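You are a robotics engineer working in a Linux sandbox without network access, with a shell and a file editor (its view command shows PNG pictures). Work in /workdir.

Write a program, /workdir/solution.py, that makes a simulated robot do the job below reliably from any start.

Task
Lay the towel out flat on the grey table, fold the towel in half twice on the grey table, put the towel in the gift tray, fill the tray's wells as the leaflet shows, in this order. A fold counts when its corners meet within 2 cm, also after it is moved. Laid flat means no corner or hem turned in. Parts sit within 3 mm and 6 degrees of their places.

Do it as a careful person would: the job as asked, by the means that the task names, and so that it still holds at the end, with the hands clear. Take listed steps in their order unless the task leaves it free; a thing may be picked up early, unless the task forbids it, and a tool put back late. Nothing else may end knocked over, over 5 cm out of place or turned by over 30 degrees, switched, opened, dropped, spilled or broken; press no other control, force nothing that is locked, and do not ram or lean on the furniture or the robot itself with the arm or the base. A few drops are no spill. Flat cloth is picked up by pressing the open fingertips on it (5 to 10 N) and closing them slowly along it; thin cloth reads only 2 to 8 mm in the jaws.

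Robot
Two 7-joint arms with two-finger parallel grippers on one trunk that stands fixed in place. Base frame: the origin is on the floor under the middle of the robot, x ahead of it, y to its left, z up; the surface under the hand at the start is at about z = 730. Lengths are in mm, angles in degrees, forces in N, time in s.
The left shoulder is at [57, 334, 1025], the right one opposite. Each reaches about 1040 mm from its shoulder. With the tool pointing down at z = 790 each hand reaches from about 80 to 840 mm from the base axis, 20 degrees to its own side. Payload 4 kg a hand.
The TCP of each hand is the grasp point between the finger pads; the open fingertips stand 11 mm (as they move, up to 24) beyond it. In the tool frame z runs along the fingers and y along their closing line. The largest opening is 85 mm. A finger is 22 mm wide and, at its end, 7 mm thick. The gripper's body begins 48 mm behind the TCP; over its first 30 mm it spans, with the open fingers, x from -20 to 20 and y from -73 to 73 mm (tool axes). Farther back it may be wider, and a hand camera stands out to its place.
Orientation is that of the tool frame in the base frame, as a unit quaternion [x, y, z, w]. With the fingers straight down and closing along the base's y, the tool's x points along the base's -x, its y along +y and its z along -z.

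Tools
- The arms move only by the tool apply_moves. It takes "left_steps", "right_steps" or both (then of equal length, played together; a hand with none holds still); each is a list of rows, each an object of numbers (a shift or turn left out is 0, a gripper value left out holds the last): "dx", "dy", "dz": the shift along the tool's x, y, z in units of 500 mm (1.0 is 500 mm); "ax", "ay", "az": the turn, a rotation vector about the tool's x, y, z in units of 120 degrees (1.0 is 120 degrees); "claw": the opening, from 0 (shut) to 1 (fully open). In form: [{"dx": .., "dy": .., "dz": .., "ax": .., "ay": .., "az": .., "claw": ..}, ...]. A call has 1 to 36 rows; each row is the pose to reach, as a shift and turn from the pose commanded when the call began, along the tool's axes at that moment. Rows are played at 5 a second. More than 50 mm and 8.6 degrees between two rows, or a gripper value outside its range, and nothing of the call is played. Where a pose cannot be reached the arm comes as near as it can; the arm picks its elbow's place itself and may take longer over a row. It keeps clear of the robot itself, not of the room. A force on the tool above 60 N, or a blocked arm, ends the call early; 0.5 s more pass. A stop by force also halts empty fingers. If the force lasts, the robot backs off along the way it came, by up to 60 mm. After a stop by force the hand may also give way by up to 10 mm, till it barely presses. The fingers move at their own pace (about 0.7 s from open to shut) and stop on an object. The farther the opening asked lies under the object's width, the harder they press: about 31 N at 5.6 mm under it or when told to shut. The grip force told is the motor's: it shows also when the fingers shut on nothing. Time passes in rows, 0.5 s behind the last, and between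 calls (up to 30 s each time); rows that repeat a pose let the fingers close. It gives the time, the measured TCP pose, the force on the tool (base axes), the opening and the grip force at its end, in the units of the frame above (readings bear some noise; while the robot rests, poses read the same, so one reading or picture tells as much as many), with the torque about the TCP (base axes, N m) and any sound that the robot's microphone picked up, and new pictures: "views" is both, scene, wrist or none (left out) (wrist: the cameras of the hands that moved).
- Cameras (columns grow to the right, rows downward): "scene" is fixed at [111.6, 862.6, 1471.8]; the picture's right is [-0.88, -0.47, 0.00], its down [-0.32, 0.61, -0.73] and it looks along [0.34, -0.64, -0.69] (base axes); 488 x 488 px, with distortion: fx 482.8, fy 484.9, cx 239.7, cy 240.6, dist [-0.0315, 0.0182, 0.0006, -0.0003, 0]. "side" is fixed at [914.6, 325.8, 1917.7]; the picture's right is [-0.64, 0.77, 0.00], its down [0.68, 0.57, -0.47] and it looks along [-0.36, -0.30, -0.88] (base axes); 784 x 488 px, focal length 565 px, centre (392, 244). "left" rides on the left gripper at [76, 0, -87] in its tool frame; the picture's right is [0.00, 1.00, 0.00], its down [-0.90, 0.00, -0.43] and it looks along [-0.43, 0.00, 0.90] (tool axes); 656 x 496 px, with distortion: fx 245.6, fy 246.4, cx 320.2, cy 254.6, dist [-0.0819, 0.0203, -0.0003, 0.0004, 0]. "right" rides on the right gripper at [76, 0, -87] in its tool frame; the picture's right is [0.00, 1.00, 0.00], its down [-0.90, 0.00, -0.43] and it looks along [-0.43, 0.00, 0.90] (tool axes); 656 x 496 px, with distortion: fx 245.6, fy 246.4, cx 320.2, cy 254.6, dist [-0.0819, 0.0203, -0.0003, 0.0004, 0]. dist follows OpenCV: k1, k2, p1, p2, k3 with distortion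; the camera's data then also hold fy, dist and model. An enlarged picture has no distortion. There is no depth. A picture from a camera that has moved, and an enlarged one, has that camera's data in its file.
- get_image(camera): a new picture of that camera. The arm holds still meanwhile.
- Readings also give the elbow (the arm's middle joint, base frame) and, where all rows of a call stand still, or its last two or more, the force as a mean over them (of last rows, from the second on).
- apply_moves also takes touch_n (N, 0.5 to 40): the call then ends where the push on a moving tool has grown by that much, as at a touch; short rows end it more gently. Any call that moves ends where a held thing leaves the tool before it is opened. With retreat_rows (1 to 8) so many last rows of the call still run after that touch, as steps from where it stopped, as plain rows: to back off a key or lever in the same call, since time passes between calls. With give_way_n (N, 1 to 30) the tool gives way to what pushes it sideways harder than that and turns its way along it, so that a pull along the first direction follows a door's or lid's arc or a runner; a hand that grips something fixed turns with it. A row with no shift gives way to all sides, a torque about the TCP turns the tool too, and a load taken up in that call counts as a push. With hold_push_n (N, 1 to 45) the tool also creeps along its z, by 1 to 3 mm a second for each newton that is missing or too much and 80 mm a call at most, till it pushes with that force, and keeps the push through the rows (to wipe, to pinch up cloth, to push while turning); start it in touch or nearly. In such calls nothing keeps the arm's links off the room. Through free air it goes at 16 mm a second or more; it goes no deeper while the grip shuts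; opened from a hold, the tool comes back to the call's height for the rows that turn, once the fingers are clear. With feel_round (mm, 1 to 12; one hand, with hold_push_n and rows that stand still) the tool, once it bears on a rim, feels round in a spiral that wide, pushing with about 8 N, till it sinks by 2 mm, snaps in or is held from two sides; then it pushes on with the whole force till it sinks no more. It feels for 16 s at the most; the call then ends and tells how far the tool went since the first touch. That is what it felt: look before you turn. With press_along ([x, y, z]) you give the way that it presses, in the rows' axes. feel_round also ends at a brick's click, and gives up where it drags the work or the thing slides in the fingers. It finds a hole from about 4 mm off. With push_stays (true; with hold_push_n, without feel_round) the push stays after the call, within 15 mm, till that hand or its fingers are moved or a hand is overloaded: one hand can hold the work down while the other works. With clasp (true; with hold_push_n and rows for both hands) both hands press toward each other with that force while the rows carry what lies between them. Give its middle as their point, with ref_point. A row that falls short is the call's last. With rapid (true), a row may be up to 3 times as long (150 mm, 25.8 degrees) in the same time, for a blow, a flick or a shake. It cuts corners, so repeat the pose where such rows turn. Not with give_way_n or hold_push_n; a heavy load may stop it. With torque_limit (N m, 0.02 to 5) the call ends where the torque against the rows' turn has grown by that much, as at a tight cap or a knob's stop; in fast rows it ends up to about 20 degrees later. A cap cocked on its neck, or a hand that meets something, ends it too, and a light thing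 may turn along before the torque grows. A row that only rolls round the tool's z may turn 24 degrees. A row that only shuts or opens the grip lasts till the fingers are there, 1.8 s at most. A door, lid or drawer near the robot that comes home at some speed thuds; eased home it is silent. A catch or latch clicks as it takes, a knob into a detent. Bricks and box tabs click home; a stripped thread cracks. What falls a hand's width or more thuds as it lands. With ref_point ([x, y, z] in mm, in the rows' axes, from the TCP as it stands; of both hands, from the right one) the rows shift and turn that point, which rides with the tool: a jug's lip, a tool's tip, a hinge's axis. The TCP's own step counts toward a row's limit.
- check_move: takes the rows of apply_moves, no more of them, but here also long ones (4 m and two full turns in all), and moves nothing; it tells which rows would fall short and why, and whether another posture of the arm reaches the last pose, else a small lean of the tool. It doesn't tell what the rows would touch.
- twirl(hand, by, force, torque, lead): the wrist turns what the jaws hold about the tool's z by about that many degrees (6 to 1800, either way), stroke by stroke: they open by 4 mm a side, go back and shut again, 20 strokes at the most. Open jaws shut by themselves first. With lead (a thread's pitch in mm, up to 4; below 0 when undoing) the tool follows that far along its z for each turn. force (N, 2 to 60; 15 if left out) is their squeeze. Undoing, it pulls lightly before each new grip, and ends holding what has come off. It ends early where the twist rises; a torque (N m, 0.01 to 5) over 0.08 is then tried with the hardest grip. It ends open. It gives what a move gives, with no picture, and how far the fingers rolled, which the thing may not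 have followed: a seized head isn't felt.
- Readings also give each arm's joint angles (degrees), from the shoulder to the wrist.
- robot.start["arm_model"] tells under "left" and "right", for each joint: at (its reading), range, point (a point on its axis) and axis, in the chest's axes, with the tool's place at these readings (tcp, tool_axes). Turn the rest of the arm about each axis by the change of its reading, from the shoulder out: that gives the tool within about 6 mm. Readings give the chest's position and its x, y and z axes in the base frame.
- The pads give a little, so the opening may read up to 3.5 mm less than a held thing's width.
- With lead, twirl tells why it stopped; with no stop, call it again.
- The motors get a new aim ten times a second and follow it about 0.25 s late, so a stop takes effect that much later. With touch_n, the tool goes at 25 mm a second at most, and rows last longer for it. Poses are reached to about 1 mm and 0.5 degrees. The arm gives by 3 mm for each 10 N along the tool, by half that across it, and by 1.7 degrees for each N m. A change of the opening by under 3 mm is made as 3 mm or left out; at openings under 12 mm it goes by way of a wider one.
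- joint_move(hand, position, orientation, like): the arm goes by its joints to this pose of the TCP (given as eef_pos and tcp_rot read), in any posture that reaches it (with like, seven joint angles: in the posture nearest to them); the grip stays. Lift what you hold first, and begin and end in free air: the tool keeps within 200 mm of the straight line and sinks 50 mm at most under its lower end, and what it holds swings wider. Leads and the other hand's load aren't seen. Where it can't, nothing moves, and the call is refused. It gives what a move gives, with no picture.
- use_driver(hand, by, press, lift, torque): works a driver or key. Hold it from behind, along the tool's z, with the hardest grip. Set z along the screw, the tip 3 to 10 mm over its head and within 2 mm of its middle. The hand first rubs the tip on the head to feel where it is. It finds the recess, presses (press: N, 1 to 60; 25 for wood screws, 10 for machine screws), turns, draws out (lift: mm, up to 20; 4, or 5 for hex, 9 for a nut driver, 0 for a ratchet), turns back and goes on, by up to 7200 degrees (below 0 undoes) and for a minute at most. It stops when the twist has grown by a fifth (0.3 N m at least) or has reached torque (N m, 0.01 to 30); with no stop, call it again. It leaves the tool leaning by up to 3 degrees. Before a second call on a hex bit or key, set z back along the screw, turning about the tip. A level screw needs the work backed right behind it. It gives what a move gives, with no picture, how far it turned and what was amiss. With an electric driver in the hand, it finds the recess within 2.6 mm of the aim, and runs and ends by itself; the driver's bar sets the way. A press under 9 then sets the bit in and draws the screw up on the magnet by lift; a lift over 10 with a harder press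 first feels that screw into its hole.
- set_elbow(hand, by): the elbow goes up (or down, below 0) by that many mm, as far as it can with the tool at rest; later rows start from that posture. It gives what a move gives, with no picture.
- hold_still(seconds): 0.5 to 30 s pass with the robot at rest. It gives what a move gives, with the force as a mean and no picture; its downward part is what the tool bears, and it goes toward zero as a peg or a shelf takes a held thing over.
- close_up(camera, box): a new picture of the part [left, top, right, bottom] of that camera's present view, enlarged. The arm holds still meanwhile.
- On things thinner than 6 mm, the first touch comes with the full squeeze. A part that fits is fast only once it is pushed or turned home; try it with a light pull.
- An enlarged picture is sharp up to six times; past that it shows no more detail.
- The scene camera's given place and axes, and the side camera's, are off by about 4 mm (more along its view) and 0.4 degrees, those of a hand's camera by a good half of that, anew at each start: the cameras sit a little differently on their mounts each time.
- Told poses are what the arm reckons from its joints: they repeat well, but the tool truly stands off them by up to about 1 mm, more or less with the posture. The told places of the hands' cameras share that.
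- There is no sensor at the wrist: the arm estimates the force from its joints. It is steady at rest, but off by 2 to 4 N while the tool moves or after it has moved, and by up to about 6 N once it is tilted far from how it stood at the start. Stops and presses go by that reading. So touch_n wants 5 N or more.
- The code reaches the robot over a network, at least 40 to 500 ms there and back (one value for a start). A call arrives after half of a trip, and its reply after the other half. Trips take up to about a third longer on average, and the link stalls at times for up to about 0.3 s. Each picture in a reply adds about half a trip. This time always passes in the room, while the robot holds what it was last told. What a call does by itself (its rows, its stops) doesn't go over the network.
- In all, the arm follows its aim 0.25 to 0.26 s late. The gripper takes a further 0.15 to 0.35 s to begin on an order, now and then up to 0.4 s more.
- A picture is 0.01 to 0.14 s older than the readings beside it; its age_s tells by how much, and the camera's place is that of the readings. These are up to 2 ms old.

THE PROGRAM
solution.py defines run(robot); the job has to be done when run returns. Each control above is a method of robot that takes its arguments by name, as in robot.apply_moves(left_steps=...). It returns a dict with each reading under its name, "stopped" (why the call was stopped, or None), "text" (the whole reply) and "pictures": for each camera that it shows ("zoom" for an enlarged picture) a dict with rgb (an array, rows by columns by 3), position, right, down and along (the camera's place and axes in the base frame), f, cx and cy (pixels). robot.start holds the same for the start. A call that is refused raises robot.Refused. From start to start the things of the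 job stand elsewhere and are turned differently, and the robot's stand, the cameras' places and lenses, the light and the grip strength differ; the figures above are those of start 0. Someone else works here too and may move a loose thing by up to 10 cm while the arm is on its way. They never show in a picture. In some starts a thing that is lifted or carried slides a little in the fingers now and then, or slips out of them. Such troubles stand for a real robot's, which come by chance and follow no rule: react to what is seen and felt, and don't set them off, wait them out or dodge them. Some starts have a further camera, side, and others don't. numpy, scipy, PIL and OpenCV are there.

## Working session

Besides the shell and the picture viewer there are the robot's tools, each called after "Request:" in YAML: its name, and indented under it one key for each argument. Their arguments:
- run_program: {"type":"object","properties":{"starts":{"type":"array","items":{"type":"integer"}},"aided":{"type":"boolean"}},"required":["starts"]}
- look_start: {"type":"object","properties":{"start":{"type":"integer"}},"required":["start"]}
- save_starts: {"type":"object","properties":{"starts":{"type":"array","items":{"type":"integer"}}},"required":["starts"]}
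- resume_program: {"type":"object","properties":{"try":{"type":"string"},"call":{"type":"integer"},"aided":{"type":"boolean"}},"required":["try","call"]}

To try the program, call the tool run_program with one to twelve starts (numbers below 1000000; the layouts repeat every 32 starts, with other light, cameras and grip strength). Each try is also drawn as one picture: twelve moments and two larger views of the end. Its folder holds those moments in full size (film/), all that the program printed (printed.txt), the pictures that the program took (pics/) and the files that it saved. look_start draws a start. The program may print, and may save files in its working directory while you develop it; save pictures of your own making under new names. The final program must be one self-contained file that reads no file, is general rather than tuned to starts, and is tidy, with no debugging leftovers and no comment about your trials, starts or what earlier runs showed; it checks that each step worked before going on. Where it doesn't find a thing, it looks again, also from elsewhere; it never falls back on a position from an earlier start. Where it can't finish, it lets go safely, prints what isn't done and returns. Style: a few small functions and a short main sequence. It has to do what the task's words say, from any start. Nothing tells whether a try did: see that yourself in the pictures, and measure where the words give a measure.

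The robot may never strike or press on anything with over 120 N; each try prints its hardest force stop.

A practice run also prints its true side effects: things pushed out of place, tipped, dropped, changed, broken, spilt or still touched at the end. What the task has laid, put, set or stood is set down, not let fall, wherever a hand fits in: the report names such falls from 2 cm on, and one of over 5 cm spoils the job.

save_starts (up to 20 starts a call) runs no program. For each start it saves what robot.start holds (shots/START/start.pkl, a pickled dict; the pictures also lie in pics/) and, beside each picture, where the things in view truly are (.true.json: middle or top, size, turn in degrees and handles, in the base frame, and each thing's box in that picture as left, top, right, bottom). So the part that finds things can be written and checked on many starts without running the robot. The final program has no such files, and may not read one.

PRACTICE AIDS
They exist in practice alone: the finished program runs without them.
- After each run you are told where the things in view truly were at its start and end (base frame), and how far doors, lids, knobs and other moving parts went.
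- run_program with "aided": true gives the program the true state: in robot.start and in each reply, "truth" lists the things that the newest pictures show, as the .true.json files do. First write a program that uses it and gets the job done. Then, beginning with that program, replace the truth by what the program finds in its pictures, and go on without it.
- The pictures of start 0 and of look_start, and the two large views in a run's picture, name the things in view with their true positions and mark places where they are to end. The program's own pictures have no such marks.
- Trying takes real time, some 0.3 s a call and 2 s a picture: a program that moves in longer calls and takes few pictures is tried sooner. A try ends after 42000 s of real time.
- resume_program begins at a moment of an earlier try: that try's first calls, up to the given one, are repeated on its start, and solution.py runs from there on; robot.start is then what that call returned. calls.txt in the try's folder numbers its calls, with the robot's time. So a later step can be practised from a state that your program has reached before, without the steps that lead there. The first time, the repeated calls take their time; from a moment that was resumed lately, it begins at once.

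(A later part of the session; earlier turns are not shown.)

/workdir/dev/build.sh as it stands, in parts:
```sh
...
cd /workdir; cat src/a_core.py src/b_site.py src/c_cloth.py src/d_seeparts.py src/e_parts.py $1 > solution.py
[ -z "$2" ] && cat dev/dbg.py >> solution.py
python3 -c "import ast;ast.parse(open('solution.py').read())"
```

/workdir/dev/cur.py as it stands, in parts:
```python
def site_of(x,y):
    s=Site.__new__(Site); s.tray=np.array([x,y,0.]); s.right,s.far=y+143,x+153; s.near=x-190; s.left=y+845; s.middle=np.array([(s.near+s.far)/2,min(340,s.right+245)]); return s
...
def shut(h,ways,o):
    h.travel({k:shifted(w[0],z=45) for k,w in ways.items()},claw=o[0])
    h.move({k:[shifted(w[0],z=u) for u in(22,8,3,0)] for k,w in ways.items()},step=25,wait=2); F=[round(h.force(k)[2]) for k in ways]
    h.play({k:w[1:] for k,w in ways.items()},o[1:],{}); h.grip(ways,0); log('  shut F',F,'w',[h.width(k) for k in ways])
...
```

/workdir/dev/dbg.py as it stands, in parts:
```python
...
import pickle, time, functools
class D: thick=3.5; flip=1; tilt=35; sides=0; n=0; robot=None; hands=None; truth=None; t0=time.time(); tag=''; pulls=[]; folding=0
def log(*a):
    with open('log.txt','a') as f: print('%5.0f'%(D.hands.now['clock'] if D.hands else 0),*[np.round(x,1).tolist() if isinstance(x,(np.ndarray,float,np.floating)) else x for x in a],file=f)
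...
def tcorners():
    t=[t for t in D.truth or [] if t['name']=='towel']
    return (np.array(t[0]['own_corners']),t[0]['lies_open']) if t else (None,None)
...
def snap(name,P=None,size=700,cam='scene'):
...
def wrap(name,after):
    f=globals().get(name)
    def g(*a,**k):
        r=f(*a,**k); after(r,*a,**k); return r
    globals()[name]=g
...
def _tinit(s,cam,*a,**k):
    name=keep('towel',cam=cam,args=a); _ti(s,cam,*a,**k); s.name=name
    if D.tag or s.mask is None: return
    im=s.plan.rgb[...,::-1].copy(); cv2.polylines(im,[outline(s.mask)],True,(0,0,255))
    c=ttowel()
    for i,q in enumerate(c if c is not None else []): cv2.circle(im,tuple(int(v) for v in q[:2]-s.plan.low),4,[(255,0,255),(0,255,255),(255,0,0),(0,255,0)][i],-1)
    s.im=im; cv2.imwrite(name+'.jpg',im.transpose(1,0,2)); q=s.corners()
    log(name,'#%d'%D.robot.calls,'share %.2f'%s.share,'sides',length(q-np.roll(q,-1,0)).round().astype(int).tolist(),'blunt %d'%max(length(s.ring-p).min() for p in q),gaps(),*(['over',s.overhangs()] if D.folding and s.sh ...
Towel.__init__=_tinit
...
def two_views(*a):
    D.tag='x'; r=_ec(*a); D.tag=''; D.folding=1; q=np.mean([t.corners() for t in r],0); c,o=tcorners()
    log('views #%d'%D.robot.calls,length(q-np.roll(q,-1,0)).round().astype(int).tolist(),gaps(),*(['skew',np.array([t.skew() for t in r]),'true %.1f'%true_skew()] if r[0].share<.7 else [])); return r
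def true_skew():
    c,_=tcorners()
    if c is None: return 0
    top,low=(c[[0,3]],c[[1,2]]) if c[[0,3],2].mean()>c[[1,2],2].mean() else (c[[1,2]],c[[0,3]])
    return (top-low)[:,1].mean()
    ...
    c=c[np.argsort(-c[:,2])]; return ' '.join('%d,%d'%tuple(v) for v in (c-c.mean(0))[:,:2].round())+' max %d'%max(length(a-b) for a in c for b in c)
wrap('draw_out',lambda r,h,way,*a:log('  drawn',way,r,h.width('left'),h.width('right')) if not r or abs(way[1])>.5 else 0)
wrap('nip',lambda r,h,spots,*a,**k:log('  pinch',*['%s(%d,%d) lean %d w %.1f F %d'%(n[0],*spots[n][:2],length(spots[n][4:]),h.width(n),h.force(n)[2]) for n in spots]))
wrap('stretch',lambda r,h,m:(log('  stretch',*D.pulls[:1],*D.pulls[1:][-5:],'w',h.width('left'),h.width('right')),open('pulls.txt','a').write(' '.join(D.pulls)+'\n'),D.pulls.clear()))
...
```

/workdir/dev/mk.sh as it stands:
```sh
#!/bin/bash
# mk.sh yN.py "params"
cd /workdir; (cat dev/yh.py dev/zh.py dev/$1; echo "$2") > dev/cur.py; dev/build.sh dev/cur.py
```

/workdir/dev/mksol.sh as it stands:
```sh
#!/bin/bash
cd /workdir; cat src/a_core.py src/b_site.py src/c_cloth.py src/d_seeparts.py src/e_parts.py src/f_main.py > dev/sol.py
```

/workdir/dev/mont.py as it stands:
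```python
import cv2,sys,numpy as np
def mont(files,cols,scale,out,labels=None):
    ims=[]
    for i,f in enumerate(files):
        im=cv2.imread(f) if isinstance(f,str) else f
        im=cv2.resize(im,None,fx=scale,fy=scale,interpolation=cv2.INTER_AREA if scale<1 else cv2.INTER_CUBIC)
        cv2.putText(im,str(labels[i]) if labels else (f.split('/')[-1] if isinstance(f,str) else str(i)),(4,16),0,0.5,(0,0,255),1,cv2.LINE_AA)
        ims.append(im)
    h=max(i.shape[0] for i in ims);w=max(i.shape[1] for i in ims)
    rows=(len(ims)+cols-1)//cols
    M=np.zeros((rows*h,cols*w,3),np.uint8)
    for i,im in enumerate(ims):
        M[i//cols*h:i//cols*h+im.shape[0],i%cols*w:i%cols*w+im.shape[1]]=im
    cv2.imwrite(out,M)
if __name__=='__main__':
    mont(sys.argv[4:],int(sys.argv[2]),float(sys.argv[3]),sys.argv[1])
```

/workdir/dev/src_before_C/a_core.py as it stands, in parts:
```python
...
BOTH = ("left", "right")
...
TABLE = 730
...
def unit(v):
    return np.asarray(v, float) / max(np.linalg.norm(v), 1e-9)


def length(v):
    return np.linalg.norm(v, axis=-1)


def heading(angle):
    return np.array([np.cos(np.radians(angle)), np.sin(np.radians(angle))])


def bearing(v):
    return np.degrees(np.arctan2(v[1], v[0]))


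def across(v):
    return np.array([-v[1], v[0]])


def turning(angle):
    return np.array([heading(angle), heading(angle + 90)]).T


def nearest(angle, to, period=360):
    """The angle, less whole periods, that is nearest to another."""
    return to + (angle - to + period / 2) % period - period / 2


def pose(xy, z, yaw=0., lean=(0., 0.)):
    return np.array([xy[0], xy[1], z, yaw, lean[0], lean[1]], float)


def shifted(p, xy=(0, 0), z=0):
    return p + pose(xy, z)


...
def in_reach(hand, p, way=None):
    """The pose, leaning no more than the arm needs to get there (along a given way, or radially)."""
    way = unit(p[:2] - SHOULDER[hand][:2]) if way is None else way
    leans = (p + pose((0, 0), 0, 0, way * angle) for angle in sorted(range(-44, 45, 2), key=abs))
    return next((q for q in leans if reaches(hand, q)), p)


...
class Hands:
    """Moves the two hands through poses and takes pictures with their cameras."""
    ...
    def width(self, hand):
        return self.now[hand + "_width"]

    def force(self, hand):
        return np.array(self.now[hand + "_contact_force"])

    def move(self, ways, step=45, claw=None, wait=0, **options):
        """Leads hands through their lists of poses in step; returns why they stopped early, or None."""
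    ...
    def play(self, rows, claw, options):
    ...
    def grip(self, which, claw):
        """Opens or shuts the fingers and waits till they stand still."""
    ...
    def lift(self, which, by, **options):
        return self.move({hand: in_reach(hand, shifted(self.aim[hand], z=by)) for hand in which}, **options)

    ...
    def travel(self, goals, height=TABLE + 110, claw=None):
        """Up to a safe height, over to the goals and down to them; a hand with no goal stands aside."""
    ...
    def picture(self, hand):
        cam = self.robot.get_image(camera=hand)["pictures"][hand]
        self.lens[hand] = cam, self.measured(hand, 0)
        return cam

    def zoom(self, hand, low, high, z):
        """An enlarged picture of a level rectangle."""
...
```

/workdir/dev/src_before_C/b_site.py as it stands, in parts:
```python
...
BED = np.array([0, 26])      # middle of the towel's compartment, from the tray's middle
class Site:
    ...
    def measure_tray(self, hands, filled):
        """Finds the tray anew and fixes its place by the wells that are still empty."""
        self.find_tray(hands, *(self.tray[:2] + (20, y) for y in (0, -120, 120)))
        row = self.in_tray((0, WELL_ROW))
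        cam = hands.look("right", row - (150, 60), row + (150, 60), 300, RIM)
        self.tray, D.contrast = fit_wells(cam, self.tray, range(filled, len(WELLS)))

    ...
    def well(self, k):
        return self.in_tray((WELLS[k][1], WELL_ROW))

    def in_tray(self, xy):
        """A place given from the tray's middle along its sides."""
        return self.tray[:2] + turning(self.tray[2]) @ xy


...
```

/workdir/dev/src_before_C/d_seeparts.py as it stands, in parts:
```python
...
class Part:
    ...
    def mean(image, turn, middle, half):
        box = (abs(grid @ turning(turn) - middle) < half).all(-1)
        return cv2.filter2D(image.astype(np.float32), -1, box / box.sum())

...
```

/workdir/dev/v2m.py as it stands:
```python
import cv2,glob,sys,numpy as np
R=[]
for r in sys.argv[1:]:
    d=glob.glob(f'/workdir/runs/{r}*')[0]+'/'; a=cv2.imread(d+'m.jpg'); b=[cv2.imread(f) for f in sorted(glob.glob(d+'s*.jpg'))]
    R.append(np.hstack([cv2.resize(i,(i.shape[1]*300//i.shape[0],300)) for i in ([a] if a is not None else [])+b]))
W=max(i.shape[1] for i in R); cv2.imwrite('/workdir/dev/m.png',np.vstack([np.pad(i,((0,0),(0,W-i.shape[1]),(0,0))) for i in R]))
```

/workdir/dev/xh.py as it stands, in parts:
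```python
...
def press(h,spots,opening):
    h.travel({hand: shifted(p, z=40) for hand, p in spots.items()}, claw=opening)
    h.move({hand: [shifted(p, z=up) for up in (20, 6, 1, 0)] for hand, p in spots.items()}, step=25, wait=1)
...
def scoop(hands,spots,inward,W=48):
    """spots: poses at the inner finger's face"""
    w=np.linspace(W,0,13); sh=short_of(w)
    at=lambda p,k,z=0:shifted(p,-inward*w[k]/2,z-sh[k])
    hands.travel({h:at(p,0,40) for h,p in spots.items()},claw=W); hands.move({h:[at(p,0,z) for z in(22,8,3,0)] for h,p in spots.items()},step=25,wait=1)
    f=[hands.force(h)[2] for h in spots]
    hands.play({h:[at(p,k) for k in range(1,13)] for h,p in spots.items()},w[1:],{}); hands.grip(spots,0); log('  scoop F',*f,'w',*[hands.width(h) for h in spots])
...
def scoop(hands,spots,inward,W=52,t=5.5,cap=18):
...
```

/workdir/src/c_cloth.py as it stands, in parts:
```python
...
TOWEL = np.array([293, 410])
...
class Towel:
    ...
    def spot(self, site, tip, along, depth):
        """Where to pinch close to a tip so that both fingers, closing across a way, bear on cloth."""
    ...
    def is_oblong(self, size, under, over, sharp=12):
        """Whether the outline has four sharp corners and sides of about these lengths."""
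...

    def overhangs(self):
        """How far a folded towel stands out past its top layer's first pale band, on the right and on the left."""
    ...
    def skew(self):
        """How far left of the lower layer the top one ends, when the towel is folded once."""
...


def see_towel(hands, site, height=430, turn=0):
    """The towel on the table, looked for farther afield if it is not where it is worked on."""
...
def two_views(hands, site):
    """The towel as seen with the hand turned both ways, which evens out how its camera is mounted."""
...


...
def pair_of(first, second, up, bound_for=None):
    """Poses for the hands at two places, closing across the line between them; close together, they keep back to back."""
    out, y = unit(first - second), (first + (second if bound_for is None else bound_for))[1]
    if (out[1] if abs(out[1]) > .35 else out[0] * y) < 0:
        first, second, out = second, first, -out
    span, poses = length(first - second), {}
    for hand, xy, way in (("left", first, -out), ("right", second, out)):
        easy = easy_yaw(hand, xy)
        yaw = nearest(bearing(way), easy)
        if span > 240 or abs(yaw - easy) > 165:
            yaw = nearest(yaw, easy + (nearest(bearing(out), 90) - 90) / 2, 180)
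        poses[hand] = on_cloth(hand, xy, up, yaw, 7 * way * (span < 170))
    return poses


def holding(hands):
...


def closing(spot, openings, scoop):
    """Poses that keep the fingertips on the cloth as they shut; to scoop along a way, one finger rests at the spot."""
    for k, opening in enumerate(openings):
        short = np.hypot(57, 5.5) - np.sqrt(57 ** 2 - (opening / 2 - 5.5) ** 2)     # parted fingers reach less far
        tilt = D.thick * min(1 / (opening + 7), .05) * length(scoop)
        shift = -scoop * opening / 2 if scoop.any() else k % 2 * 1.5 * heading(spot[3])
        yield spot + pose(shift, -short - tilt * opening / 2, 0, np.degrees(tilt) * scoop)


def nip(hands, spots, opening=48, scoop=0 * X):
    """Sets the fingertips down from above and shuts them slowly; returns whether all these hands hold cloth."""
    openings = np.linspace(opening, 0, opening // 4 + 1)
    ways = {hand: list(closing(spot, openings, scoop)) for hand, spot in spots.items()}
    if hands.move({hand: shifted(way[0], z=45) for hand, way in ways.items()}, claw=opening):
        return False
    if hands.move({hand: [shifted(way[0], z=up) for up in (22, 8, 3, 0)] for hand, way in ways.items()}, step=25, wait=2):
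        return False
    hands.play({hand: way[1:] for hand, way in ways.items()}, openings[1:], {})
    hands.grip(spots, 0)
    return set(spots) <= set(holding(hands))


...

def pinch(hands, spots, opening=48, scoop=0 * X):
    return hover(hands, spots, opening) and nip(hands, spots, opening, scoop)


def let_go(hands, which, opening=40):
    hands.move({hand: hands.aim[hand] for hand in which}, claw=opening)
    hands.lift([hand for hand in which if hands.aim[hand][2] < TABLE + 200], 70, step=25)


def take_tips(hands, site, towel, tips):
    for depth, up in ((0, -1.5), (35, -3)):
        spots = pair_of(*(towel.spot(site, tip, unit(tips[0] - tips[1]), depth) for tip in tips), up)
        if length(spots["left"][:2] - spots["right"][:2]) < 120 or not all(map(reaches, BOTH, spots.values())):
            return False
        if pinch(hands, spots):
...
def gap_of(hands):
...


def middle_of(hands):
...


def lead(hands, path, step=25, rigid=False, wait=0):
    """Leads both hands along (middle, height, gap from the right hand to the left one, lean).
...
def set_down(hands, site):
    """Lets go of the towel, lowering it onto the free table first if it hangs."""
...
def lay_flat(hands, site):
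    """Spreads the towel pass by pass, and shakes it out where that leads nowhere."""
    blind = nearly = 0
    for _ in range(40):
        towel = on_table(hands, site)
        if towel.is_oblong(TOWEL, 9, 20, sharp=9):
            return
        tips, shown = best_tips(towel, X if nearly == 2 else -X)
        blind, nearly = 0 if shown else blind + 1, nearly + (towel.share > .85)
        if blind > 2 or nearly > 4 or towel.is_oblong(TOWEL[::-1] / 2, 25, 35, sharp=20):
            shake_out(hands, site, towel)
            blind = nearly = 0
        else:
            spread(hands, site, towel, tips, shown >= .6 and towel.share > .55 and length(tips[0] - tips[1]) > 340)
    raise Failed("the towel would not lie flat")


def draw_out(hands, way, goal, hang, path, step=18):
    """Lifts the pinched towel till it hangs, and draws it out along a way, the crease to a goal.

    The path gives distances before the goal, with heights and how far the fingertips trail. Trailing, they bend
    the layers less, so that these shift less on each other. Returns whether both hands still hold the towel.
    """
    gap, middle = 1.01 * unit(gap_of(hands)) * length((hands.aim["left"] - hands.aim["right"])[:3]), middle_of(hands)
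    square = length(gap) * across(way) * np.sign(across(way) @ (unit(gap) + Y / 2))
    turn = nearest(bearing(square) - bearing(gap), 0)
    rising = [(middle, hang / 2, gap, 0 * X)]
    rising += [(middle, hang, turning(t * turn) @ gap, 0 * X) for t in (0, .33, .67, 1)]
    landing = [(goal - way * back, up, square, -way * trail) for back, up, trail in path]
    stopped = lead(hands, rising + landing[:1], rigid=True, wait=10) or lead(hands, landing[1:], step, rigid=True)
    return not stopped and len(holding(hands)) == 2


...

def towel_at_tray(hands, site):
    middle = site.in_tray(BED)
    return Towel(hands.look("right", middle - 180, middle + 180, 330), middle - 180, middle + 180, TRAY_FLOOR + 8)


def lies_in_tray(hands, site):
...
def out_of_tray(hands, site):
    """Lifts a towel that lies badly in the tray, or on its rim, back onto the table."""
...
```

View /workdir/dev/m.png

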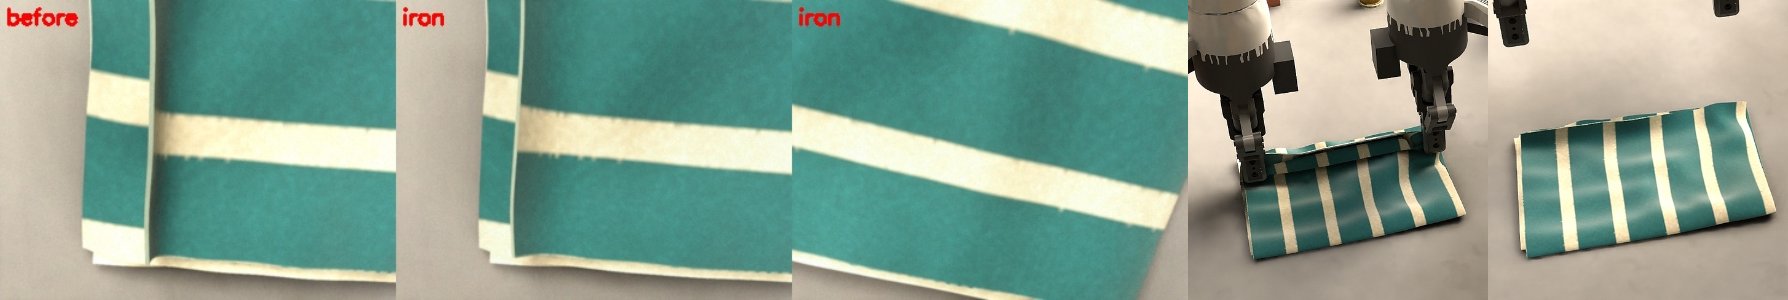

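```bash
cd /workdir; cp -r src dev/src_before_D; python3 - <<'E'
s=open('src/c_cloth.py').read()
a=s.index('def closing('); b=s.index('def nip(')
s=s[:a]+'''def closing(spot, openings, scoop):
    """Poses that keep the fingertips on the cloth as they shut.

    To scoop, one finger rests at the spot while the other comes over the bare table, along a vector that is as long
    as the cloth is thick.
    """
    for k, opening in enumerate(openings):
        short = np.hypot(57, 5.5) - np.sqrt(57 ** 2 - (opening / 2 - 5.5) ** 2)     # parted fingers reach less far
        tilt = scoop * min(1 / (opening + 7), .05)
        shift = -unit(scoop) * opening / 2 if scoop.any() else k % 2 * 1.5 * heading(spot[3])
        yield spot + pose(shift, -short - length(tilt) * opening / 2, 0, np.degrees(tilt))


'''+s[b:]
a=s.index('def nip('); b=s.index('def let_go(')
s=s[:a]+'''def pinch(hands, spots, opening=48, scoop=0 * X):
    """Presses the fingertips on the cloth and shuts them slowly; returns whether all these hands hold it."""
    openings = np.linspace(opening, 0, opening // 4 + 1)
    ways = {hand: list(closing(spot, openings, scoop)) for hand, spot in spots.items()}
    if hands.travel({hand: shifted(way[0], z=45) for hand, way in ways.items()}, claw=opening):
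        return False
    if hands.move({hand: [shifted(way[0], z=up) for up in (22, 8, 3, 0)] for hand, way in ways.items()}, step=25, wait=2):
        return False
    hands.play({hand: way[1:] for hand, way in ways.items()}, openings[1:], {})
    hands.grip(spots, 0)
    return set(spots) <= set(holding(hands))


'''+s[b:]
a=s.index('def draw_out('); b=s.index('def towel_at_tray(')
s=s[:a]+'''def inside(edge, opposite, depth):
    """Two places just within the ends of an edge, this far toward the opposite edge."""
    return edge + np.outer((15, -15), unit(edge[1] - edge[0])) + depth * (opposite - edge) / length(opposite - edge)[:, None]


def facing(edge, opposite):
    """The way square to an edge that leads toward the opposite one."""
    way = across(unit(edge[1] - edge[0]))
    return way * np.sign(way @ (opposite - edge)[0])


def scoop_up(hands, edge, opposite, depth, thick, bound_for):
    """Takes an edge of the towel with both hands; returns whether they hold it."""
    spots = pair_of(*inside(edge, opposite, depth), D.up, bound_for)
    return pinch(hands, spots, depth + 14, thick * facing(edge, opposite))


def lay_over(hands, targets, up):
    """Carries the held edge in a low arc to two places; returns whether both hands still hold it."""
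    start, goal, gap = middle_of(hands), targets.mean(0), gap_of(hands)
    last = unit(targets[1] - targets[0]) * length(gap) * np.sign((targets[1] - targets[0]) @ gap)
    angles = np.array([20, 45, 70, 95, 120, 145, 165, 180])
    arc = [(start + (1 - cos) / 2 * (goal - start), .37 * length(goal - start) * sin + up * angle / 180,
            gap + (1 - cos) / 2 * (last - gap), 0 * X) for angle, (cos, sin) in zip(angles, heading(angles).T)]
    return not lead(hands, arc, 20, rigid=True, wait=2) and len(holding(hands)) == 2


def slip_off(hands, way):
    """Opens the fingers while the hands move on, so that the held edge tips forward, and brushes over it."""
    shares = np.array([.25, .5, .75, 1, 1, 1])
    hands.play({hand: [in_reach(hand, shifted(hands.aim[hand], 30 * t * way), way) for t in shares] for hand in BOTH},
               4 + 60 * shares, {})
    middle, up = middle_of(hands), hands.aim["left"][2] - TABLE
    lead(hands, [(middle + on * way, up + rise, gap_of(hands), 0 * X) for on, rise in ((50, -4), (55, 40))], 15, rigid=True)


def smooth(hands, edge, way, up):
    """Strokes an edge flat from end to end, as it stays bent up where it was held."""
    along = (edge[1] - edge[0]) * np.sign((edge[1] - edge[0]) @ gap_of(hands))
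    strokes = [(edge.mean(0) + aside * along - back * way, up + over, .6 * along, 0 * X)
               for aside in (-.13, 0, .13) for back, over in ((55, 30), (48, 5), (20, 1), (5, 0), (5, 30))]
    hands.grip(BOTH, 0)
    lead(hands, strokes, 20)


def fold_over(hands, edge, goal, layers):
    """Folds the towel by laying the corners of an edge on two others; returns whether the hands kept hold of it."""
    if not scoop_up(hands, edge, goal, D.depth[layers - 1], D.thick[layers - 1], goal.mean(0)):
        return False
    if not lay_over(hands, inside(goal, edge, D.depth[layers - 1] + 3), 6 + 3.5 * layers):
        return False
    slip_off(hands, -facing(goal, edge))
    smooth(hands, goal, -facing(goal, edge), 3 + 3 * layers)
    return True


def corners_of(views):
    return np.mean([towel.corners() for towel in views], axis=0)


def draw_out(hands, way, goal):
    """Lifts the towel till it hangs, and draws it out along a way in the tray, the held crease to a goal."""
    gap, middle = 1.01 * gap_of(hands), middle_of(hands)
    turn = nearest(bearing(way) - bearing(middle - D.open_side), 0)
    rising = [(middle, 80, gap, 0 * X)] + [(middle, 160, turning(t * turn) @ gap, 0 * X) for t in (0, .33, .67, 1)]
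    landing = [(goal - way * back, up, turning(turn) @ gap, 0 * X)
               for back, up in ((130, 150), (115, 105), (60, 60), (15, 30), (0, 19))]
    stopped = lead(hands, rising + landing[:1], rigid=True, wait=10) or lead(hands, landing[1:], 15, rigid=True)
    return not stopped and len(holding(hands)) == 2


def to_tray(hands, site):
    """Scoops up the last crease, lifts the towel over the rim and draws it out in the tray."""
    site.measure_tray(hands, 0)
    corners = see_towel(hands, site).corners()
    crease, hems = corners[[0, 3]], corners[[1, 2]]
    D.open_side, D.up = crease.mean(0) + 99 * facing(crease, hems), .5
    if scoop_up(hands, crease, hems, 56, 3.5, None):
        if draw_out(hands, turning(site.tray[2]) @ -Y, site.in_tray(BED - 15 * X - 32 * Y)):
            hands.move({hand: hands.aim[hand] for hand in BOTH}, claw=70, wait=2)
            hands.lift(BOTH, 90, step=20)
    set_down(hands, site)
    return lies_in_tray(hands, site)


def fold_and_pack(hands, site):
    """Folds the flat towel twice and puts it in the tray; returns whether every step came out well."""
    D.up = -1
    corners = corners_of(two_views(hands, site))
    ends = corners[[[3, 2], [0, 1]]][::1 if site.middle[1] < 170 else -1]
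    if not fold_over(hands, ends[0], ends[1] + 3 * X, 1):
        return False
    views = two_views(hands, site)
    if not views[0].is_oblong(TOWEL / (1, 2), 14, 18):
        return False
    if not fold_over(hands, *corners_of(views)[[[0, 3], [1, 2]]], 2):
        return False
    if not see_towel(hands, site).is_oblong(TOWEL / 2, 12, 20):
        return False
    if to_tray(hands, site):
        return True
    out_of_tray(hands, site)
    return False


'''+s[b:]
s=s.replace("openings = np.linspace(opening, 0, opening // 4 + 1)","openings = np.linspace(opening, 0, opening // 4 + 1)")
s=s.replace("towel.is_oblong(TOWEL[::-1] / 2, 25, 35, sharp=20)","any(towel.is_oblong(size / 2, 25, 35, sharp=20) for size in (TOWEL, TOWEL[::-1]))")
open('src/c_cloth.py','w').write(s)
d=open('dev/dbg.py').read()
d=d.replace("class D: thick=3.5; flip=1; tilt=35;","class D: thick=(1.5,2.8); depth=(42,42); up=-1; snaps=0;").replace("wrap('nip',","wrap('pinch',")
d=d.replace(""",*(['skew',np.array([t.skew() for t in r]),'true %.1f'%true_skew()] if r[0].share<.7 else []))""",")").replace(""",*(['over',s.overhangs()] if D.folding and s.share<.33 else []))""",")")
d=d.replace("wrap('draw_out',lambda r,h,way,*a:log('  drawn',way,r,h.width('left'),h.width('right')) if not r or abs(way[1])>.5 else 0)","""wrap('draw_out',lambda r,h,way,*a:log('  drawn',r,h.width('left'),h.width('right')))
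def state(tag):
    h=D.hands
    if D.snaps: snap(tag,(*middle_of(h),745),330)
    else: D.truth=D.robot.get_image(camera='scene').get('truth')
    c,o=tcorners()
    if c is not None: log('  C',tag,*['%d,%d,%d'%tuple(v) for v in (c-(0,0,730)).round()],'w',h.width('left'),h.width('right'))
wrap('lay_over',lambda r,*a:state('over') if D.snaps else r or log('  lost'))
wrap('slip_off',lambda r,*a:state('off'))
wrap('smooth',lambda r,*a:state('smooth'))""")
open('dev/dbg.py','w').write(d)
E
cat > dev/w1.py <<'E'
def run(robot):
    h=Hands(robot); site=site_of(*SITE); D.folding=1; D.snaps=1; exec(SET)
    log('result',fold_and_pack(h,site))
SITE=(425,-375);SET=''
E
dev/mk.sh w1.py ""
```

```text
(no output)
```

Request:
resume_program:
  try: "050_start6"
  call: 89
  aided: true

```text
start 6: the program ran to its end; ended at 269 s after 22 calls; force stops 0; side effects: none; picture: runs/100_start6/film.png
truly, at the start (base frame, mm): towel middle [497.0, -68.0, 756.0], its own corners [[511.0, 44.0, 731.0], [452.0, -47.0, 731.0], [393.0, -111.0, 743.0], [596.0, -40.0, 731.0]], 21% lying open; grey table top [565.0, -45.0, 730.0], turned -90.0 degrees; gift tray top [425.0, -349.0, 735.0], turned -90.0 degrees; cedar block middle [326.0, 319.0, 752.0], turned -8.0 degrees; cedar block middle [380.0, 304.0, 752.0], turned 8.0 degrees; soap bar middle [298.0, 372.0, 752.0], turned 112.0 degrees; teal mending spool middle [658.0, 248.0, 753.0], turned 84.0 degrees; yellow mending spool middle [512.0, 356.0, 753.0], turned -8.0 degrees; cream mending spool middle [717.0, 111.0, 753.0], turned 107.0 degrees; gift tray leaflet middle [734.0, -264.0, 863.0], turned -79.0 degrees; gift tray middle [425.0, -375.0, 745.0], turned -90.0 degrees
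truly, at the end (base frame, mm): towel middle [404.0, -126.0, 733.0], its own corners [[549.0, -177.0, 738.0], [555.0, -204.0, 731.0], [261.0, -228.0, 732.0], [298.0, -222.0, 746.0]], 47% lying open; grey table top [565.0, -45.0, 730.0], turned -90.0 degrees; gift tray top [426.0, -388.0, 735.0], turned -89.0 degrees; cedar block middle [391.0, 387.0, 752.0], turned 3.0 degrees; cedar block middle [570.0, 417.0, 752.0], turned 23.0 degrees; soap bar middle [298.0, 372.0, 752.0], turned 112.0 degrees; teal mending spool middle [658.0, 248.0, 753.0], turned 84.0 degrees; yellow mending spool middle [512.0, 356.0, 753.0], turned -8.0 degrees; cream mending spool middle [717.0, 111.0, 753.0], turned 107.0 degrees; gift tray middle [427.0, -414.0, 745.0], turned -89.0 degrees; stretcher middle [480.0, -632.0, 747.0], turned 0.0 degrees; hand wheel middle [300.0, -660.0, 761.0], turned 90.0 degrees; gift tray leaflet middle [734.0, -264.0, 863.0], turned -79.0 degrees; loom beam middle [474.0, -690.0, 743.0], turned -90.0 degrees
```

```bash
cd /workdir; cat runs/100*/log.txt | cut -c1-190; sed -i 's/300/240/g' dev/v2m.py; python3 dev/v2m.py 100
```

```text
  215 views #5 [296, 409, 296, 417] open 0.99 
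  231   pinch l(282,180) lean 0 w 3.6 F 11 r(548,182) lean 0 w 3.6 F 8
  237   C over 556,-141,10 557,-185,1 263,-192,2 280,-148,15 w 2.3 2.9
  243   C off 553,-155,7 556,-191,1 261,-208,2 295,-194,18 w 64.4 64.1
  255   C smooth 549,-177,8 555,-204,1 261,-228,2 298,-222,16 w 0.0 0.0
  268 views #22 [296, 187, 302, 191] open 0.47 -6,27 -37,-6
  268 result False
  268 END real 608[ WARN:0@0.012] global loadsave.cpp:275 findDecoder imread_('/workdir/runs/100_start6/m.jpg'): can't open/read file: check file path/integrity
```

View /workdir/dev/m.png

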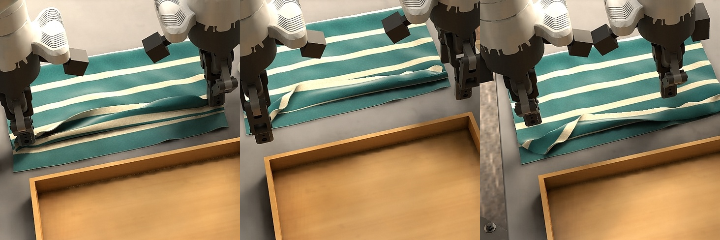

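```bash
cd /workdir; python3 - <<'E'
s=open('src/c_cloth.py').read()
s=s.replace("if span > 240 or abs(yaw - easy) > 165:","if span > 240 and bound_for is None or abs(yaw - easy) > 165:")
s=s.replace("""    ends = corners[[[3, 2], [0, 1]]][::1 if site.middle[1] < 170 else -1]
    if not fold_over(hands, ends[0], ends[1] + 3 * X, 1):
        return False
""","""    if not fold_over(hands, corners[[0, 1]], corners[[3, 2]] + 3 * X, 1):
        return False
    if D.only1: return
""")
s=s.replace("corners = corners_of(two_views(hands, site))","corners = D.q if D.q is not None else corners_of(two_views(hands, site)); log(corners)")
s=s.replace("corners[[[3, 2], [0, 1]]]","XX")
s=s.replace("*corners_of(views)[[[0, 3], [1, 2]]]","*corners_of(views)[np.array([[0, 3], [1, 2]])]")
open('src/c_cloth.py','w').write(s)
d=open('dev/dbg.py').read()
d=d.replace("class D: ","class D: only1=0; q=None; ims=[]; ")
d=d.replace("""wrap('lay_over',""","""def pic2(tag):
    h=D.hands
    for n in BOTH:
        if n not in h.lens: h.picture(n)
        p=h.aim[n][:2]; cam=h.zoom(n,p-45,p+45,TABLE+15); im=cv2.resize(cam['rgb'][...,::-1],(330,250))
        cv2.putText(im,'%s %s %.1f'%(tag,n[0],h.width(n)),(5,20),0,.6,(0,0,255),2); D.ims.append(im); cv2.imwrite('m.jpg',np.hstack(D.ims))
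wrap('scoop_up',lambda r,*a:D.snaps>1 and pic2('shut'))
wrap('lay_over',""")
open('dev/dbg.py','w').write(d)
E
dev/mk.sh w1.py "SET='D.only1=1;D.depth=(27,42);D.snaps=2'"
```

```text
(no output)
```

Request:
resume_program:
  try: "050_start6"
  call: 89
  aided: true

```text
start 6: the program ran to its end; ended at 257 s after 21 calls; force stops 0; side effects: none; picture: runs/101_start6/film.png
truly, at the start (base frame, mm): towel middle [497.0, -68.0, 756.0], its own corners [[511.0, 44.0, 731.0], [452.0, -47.0, 731.0], [393.0, -111.0, 743.0], [596.0, -40.0, 731.0]], 21% lying open; grey table top [565.0, -45.0, 730.0], turned -90.0 degrees; gift tray top [425.0, -349.0, 735.0], turned -90.0 degrees; cedar block middle [326.0, 319.0, 752.0], turned -8.0 degrees; cedar block middle [380.0, 304.0, 752.0], turned 8.0 degrees; soap bar middle [298.0, 372.0, 752.0], turned 112.0 degrees; teal mending spool middle [658.0, 248.0, 753.0], turned 84.0 degrees; yellow mending spool middle [512.0, 356.0, 753.0], turned -8.0 degrees; cream mending spool middle [717.0, 111.0, 753.0], turned 107.0 degrees; gift tray leaflet middle [734.0, -264.0, 863.0], turned -79.0 degrees; gift tray middle [425.0, -375.0, 745.0], turned -90.0 degrees
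truly, at the end (base frame, mm): towel middle [414.0, 132.0, 733.0], its own corners [[559.0, 224.0, 731.0], [568.0, 224.0, 743.0], [280.0, 253.0, 731.0], [268.0, 217.0, 735.0]], 51% lying open; grey table top [565.0, -45.0, 730.0], turned -90.0 degrees; gift tray top [425.0, -349.0, 735.0], turned -90.0 degrees; cedar block middle [391.0, 387.0, 752.0], turned 3.0 degrees; cedar block middle [570.0, 417.0, 752.0], turned 23.0 degrees; soap bar middle [298.0, 372.0, 752.0], turned 112.0 degrees; teal mending spool middle [658.0, 248.0, 753.0], turned 84.0 degrees; yellow mending spool middle [512.0, 356.0, 753.0], turned -8.0 degrees; cream mending spool middle [717.0, 111.0, 753.0], turned 107.0 degrees
```

```bash
cd /workdir; cat runs/101*/log.txt | cut -c1-190; python3 dev/v2m.py 101
```

```text
  215 views #5 [296, 410, 297, 419] open 0.99 
  215 [[266.3999938964844, -194.3000030517578], [561.7000122070312, -184.3000030517578], [563.5999755859375, 225.1999969482422], [267.0, 225.10000610351562]]
  230   pinch l(547,-157) lean 0 w 2.3 F 2 r(281,-166) lean 0 w 2.3 F 8
  239   C over 558,224,2 561,195,10 276,195,19 269,213,5 w 2.3 2.3
  244   C off 558,224,1 563,218,15 275,238,1 268,214,5 w 64.4 64.8
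  256   C smooth 559,224,1 568,224,13 280,253,1 268,217,5 w 0.0 0.0
  256 result None
  256 END real 115
```

View /workdir/dev/m.png

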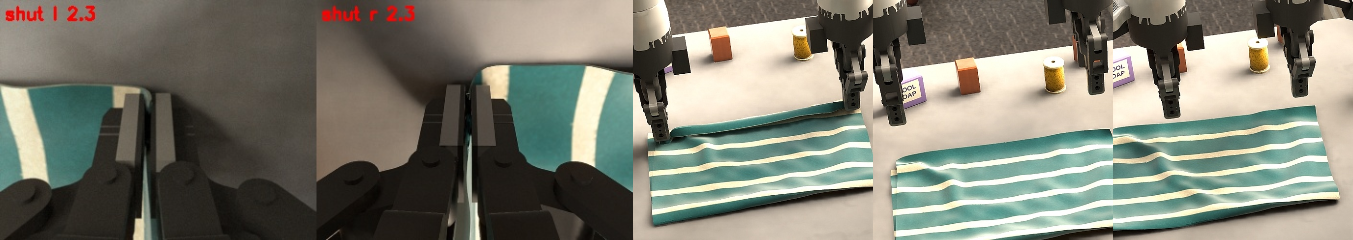

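```bash
cd /workdir; python3 - <<'E'
s=open('src/c_cloth.py').read()
a=s.index('def closing('); b=s.index('def pinch(')
s=s[:a]+'''def closing(spot, openings, way=0 * X, lower=0):
    """Poses that keep the fingertips on the cloth as they shut or part.

    Where a way is given, the finger on that side rests at the spot and the other one moves, that much lower.
    """
    for k, opening in enumerate(openings):
        short = np.hypot(57, 5.5) - np.sqrt(57 ** 2 - (opening / 2 - 5.5) ** 2)     # parted fingers reach less far
        tilt = lower * min(1 / (opening + 7), .05)
        shift = -way * opening / 2 if way.any() else k % 2 * 1.5 * heading(spot[3])
        yield spot + pose(shift, -short - tilt * opening / 2, 0, np.degrees(tilt) * way)


'''+s[b:]
s=s.replace("def pinch(hands, spots, opening=48, scoop=0 * X):","def pinch(hands, spots, opening=48, *scoop):").replace("list(closing(spot, openings, scoop))","list(closing(spot, openings, *scoop))")
s=s.replace("depth + 14, thick * facing(edge, opposite))","depth + 14, facing(edge, opposite), thick)")
a=s.index('def slip_off('); b=s.index('def fold_over(')
s=s[:a]+'''def part_fingers(hands, spots, way, lower):
    """Opens the fingers so that one of each hand sweeps along a way while the other rests, and lifts them."""
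    openings = np.linspace(4, 68, 9)
    rows = {hand: [in_reach(hand, p, way) for p in closing(spot, openings, -way, lower)] for hand, spot in spots.items()}
    hands.play({hand: part + part[-1:] * 3 for hand, part in rows.items()}, np.append(openings, [68] * 3), {})
    hands.lift(spots, 45, step=25)


def smooth(hands, edge, way, up):
    """Sweeps an edge flat from end to end, as it stays bent up where it was held."""
    along = edge[1] - edge[0]
    for shares in D.shares:
        spots = pair_of(*(edge[0] + np.outer(shares, along) - D.back * way), up, edge.mean(0))
        hands.travel({hand: shifted(spot, z=30) for hand, spot in spots.items()}, TABLE + 40, claw=4)
        hands.move(spots, step=15, wait=2); log('  F', hands.force('left')[2], hands.force('right')[2])
        part_fingers(hands, spots, way, -1.5); state('swept')


'''+s[b:]
s=s.replace("""    slip_off(hands, -facing(goal, edge))
    smooth(hands, goal, -facing(goal, edge), 3 + 3 * layers)""","""    part_fingers(hands, dict(hands.aim), -facing(goal, edge), 0); state('off')
    smooth(hands, goal, -facing(goal, edge), D.press[layers - 1])""")
s=s.replace("inside(goal, edge, D.depth[layers - 1] + 3), 6 + 3.5 * layers)","inside(goal, edge, D.depth[layers - 1] + 3), 5 + 3.5 * layers)")
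open('src/c_cloth.py','w').write(s)
d=open('dev/dbg.py').read()
d=d.replace("class D: ","class D: shares=((.06,.94),(.2,.8)); back=55; press=(2,5); ").replace("wrap('slip_off',lambda r,*a:state('off'))\nwrap('smooth',lambda r,*a:state('smooth'))","").replace("depth=(42,42)","depth=(27,42)")
open('dev/dbg.py','w').write(d)
E
dev/mk.sh w1.py "SET='D.q=np.array([[266,-194],[562,-184],[563,225],[267,219.]])'"
```

```text
(no output)
```

Request:
resume_program:
  try: "050_start6"
  call: 89
  aided: true

```text
start 6: the program ran to its end; ended at 273 s after 27 calls; force stops 0; side effects: none; picture: runs/102_start6/film.png
truly, at the start (base frame, mm): towel middle [497.0, -68.0, 756.0], its own corners [[511.0, 44.0, 731.0], [452.0, -47.0, 731.0], [393.0, -111.0, 743.0], [596.0, -40.0, 731.0]], 21% lying open; grey table top [565.0, -45.0, 730.0], turned -90.0 degrees; gift tray top [425.0, -349.0, 735.0], turned -90.0 degrees; cedar block middle [326.0, 319.0, 752.0], turned -8.0 degrees; cedar block middle [380.0, 304.0, 752.0], turned 8.0 degrees; soap bar middle [298.0, 372.0, 752.0], turned 112.0 degrees; teal mending spool middle [658.0, 248.0, 753.0], turned 84.0 degrees; yellow mending spool middle [512.0, 356.0, 753.0], turned -8.0 degrees; cream mending spool middle [717.0, 111.0, 753.0], turned 107.0 degrees; gift tray leaflet middle [734.0, -264.0, 863.0], turned -79.0 degrees; gift tray middle [425.0, -375.0, 745.0], turned -90.0 degrees
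truly, at the end (base frame, mm): towel middle [415.0, 134.0, 733.0], its own corners [[558.0, 233.0, 731.0], [565.0, 235.0, 742.0], [272.0, 244.0, 731.0], [265.0, 217.0, 735.0]], 51% lying open; grey table top [565.0, -45.0, 730.0], turned -90.0 degrees; gift tray top [425.0, -349.0, 735.0], turned -90.0 degrees; cedar block middle [391.0, 387.0, 752.0], turned 3.0 degrees; cedar block middle [570.0, 417.0, 752.0], turned 23.0 degrees; soap bar middle [298.0, 372.0, 752.0], turned 112.0 degrees; teal mending spool middle [658.0, 248.0, 753.0], turned 84.0 degrees; yellow mending spool middle [512.0, 356.0, 753.0], turned -8.0 degrees; cream mending spool middle [717.0, 111.0, 753.0], turned 107.0 degrees
```

```bash
cd /workdir; cat runs/102*/log.txt | cut -c1-190; python3 dev/mont.py dev/m.png 5 .6 runs/102*/s*.jpg
```

```text
  203 [[266.0, -194.0], [562.0, -184.0], [563.0, 225.0], [267.0, 219.0]]
  217   pinch l(547,-157) lean 0 w 2.3 F 4 r(281,-166) lean 0 w 2.3 F 6
  224   C over 558,224,2 561,195,10 277,189,20 269,213,5 w 2.3 2.3
  230   C off 558,224,1 563,216,16 275,230,5 268,214,5 w 68.0 68.8
  236   F -0.3 4.9
  240   C swept 557,234,1 564,234,12 273,242,2 266,215,5 w 68.0 68.0
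  245   F -0.4 3.4
  250   C swept 558,233,1 565,235,12 272,244,1 265,217,5 w 68.4 68.4
  264 views #25 [302, 210, 300, 215] open 0.51 -7,-2 7,27
  273   SHORT l [279, 229, 723, 270, 3, 0] at [282, 229, 757, 270] r [280, 45, 723, -270, 3, 0] at [281, 44, 744, -270] row 1 (row 1: joint 4, 7 at its end (1 is at the shoulder); short by 1
  273   pinch l(307,229) lean 0 w 56.3 F 0 r(307,45) lean 0 w 56.3 F 0
  273 result False
  273 END real 94
```

View /workdir/dev/m.png

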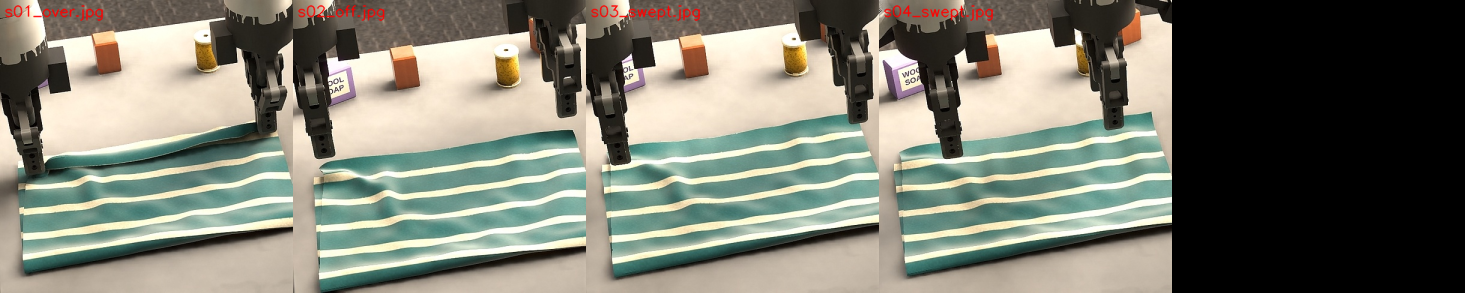

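```bash
cd /workdir; python3 - <<'E'
s=open('src/c_cloth.py').read()
a=s.index('def part_fingers('); b=s.index('def smooth(')
s=s[:a]+'''def part_fingers(hands, spots, way, lower):
    """Opens the fingers so that one of each hand sweeps along a way while the other rests, and lifts them."""
    openings = np.minimum(np.arange(4, 90, 5), 74)
    rows = {hand: [in_reach(hand, p, way) for p in closing(spot, [4, *openings[:-1]], -way, lower)] for hand, spot in spots.items()}
    hands.play(rows, openings, {})
    hands.lift(spots, 45, step=25)


'''+s[b:]
open('src/c_cloth.py','w').write(s)
E
cat > dev/z9.py <<'E'
def run(robot):
    h=Hands(robot); site=site_of(*SITE); D.folding=1; D.snaps=1; exec(SET)
    q=np.array(Q,float); log('result',fold_over(h,q[[0,1]],q[[3,2]],2))
SITE=(425,-375);SET='';Q=[[327,-199],[538,-200],[534,100],[329,101]]
E
dev/mk.sh z9.py "SET='D.shares=((.05,.95),(.2,.8),(.05,.95));D.press=(0,3.5)'"
```

```text
(no output)
```

Request:
resume_program:
  try: "050_start6"
  call: 127
  aided: true

```text
start 6: the program ran to its end; ended at 356 s after 14 calls; force stops 0; side effects: none; picture: runs/103_start6/film.png
truly, at the start (base frame, mm): towel middle [497.0, -68.0, 756.0], its own corners [[511.0, 44.0, 731.0], [452.0, -47.0, 731.0], [393.0, -111.0, 743.0], [596.0, -40.0, 731.0]], 21% lying open; grey table top [565.0, -45.0, 730.0], turned -90.0 degrees; gift tray top [425.0, -349.0, 735.0], turned -90.0 degrees; cedar block middle [326.0, 319.0, 752.0], turned -8.0 degrees; cedar block middle [380.0, 304.0, 752.0], turned 8.0 degrees; soap bar middle [298.0, 372.0, 752.0], turned 112.0 degrees; teal mending spool middle [658.0, 248.0, 753.0], turned 84.0 degrees; yellow mending spool middle [512.0, 356.0, 753.0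], turned -8.0 degrees; cream mending spool middle [717.0, 111.0, 753.0], turned 107.0 degrees; gift tray leaflet middle [734.0, -264.0, 863.0], turned -79.0 degrees; gift tray middle [425.0, -375.0, 745.0], turned -90.0 degrees
truly, at the end (base frame, mm): towel middle [428.0, 23.0, 734.0], its own corners [[328.0, 97.0, 732.0], [331.0, 92.0, 731.0], [331.0, 71.0, 751.0], [332.0, 98.0, 733.0]], 27% lying open; grey table top [565.0, -45.0, 730.0], turned -90.0 degrees; gift tray top [425.0, -349.0, 735.0], turned -90.0 degrees; cedar block middle [391.0, 387.0, 752.0], turned 3.0 degrees; cedar block middle [570.0, 417.0, 752.0], turned 23.0 degrees; soap bar middle [298.0, 372.0, 752.0], turned 112.0 degrees; teal mending spool middle [658.0, 248.0, 753.0], turned 84.0 degrees; yellow mending spool middle [512.0, 356.0, 753.0], turned -8.0 degrees; cream mending spool middle [717.0, 111.0, 753.0], turned 107.0 degrees; gift tray leaflet middle [734.0, -264.0, 863.0], turned -79.0 degrees
```

```bash
cd /workdir; cat runs/103*/log.txt | cut -c1-190; python3 dev/mont.py dev/m.png 5 .7 runs/103*/s*.jpg
```

```text
  334   pinch l(342,-157) lean 0 w 3.2 F 3 r(522,-157) lean 0 w 4.9 F 6
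  340   C over 328,96,6 331,92,1 332,54,14 333,54,42 w 3.2 4.3
  347   C off 328,97,2 331,92,1 331,71,21 332,98,3 w 74.3 74.3
  347   STOP row 8 (left hand): the arm was blocked (arm near the other arm) at [382.7, 81.4, 799.9] [481.4, 81.1, 798.2]
  355   SHORT l [523, 45, 734, 180, 0, 0] at [386, 81, 774, 43] r [339, 46, 734, 0, 0, 0] at [479, 80, 774, -137] he arm can: row 1 (row 1: the arm would meet the other arm; short by 5.0 mm 
  355   F -1.0 -0.2
  355 CRASH Refused('row 1 steps farther than a row can; nothing moved') [('play', 252), ('g', 1409), ('call', 68), ('_answer', 54)]
  355 END real 77
```

View /workdir/dev/m.png

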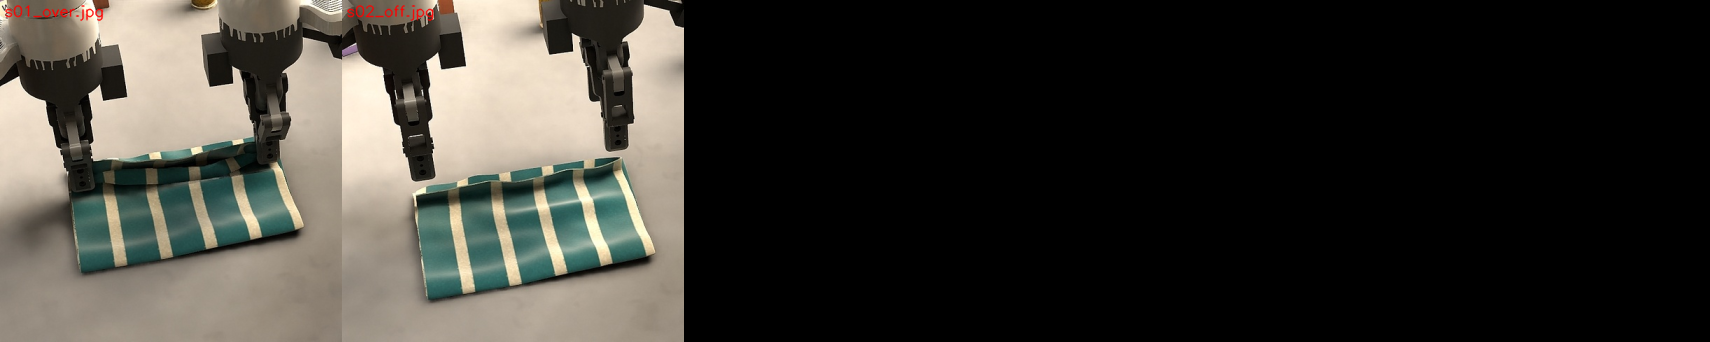

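```bash
cd /workdir; python3 - <<'E'
s=open('src/c_cloth.py').read()
a=s.index('def smooth('); b=s.index('def fold_over(')
s=s[:a]+'''def smooth(hands, edge, way, up):
    """Sweeps an edge flat from end to end, as it stays bent up where it was held."""
    along = (edge[1] - edge[0]) * np.sign((edge[1] - edge[0]) @ gap_of(hands))
    for shares in D.shares:
        middle, gap = edge.mean(0) - D.back * way, (shares[1] - shares[0]) * along
        hands.grip(BOTH, 4)
        lead(hands, [(middle, up + 35, gap, 0 * X), (middle, up + 8, gap, 0 * X), (middle, up, gap, 0 * X)], 15, wait=2); log('  F', hands.force('left')[2], hands.force('right')[2])
        part_fingers(hands, dict(hands.aim), way, -1.5); state('swept')


'''+s[b:]
open('src/c_cloth.py','w').write(s)
E
dev/mk.sh z9.py "SET='D.shares=((.05,.95),(.2,.8),(.05,.95));D.press=(0,3.5)'"
```

```text
(no output)
```

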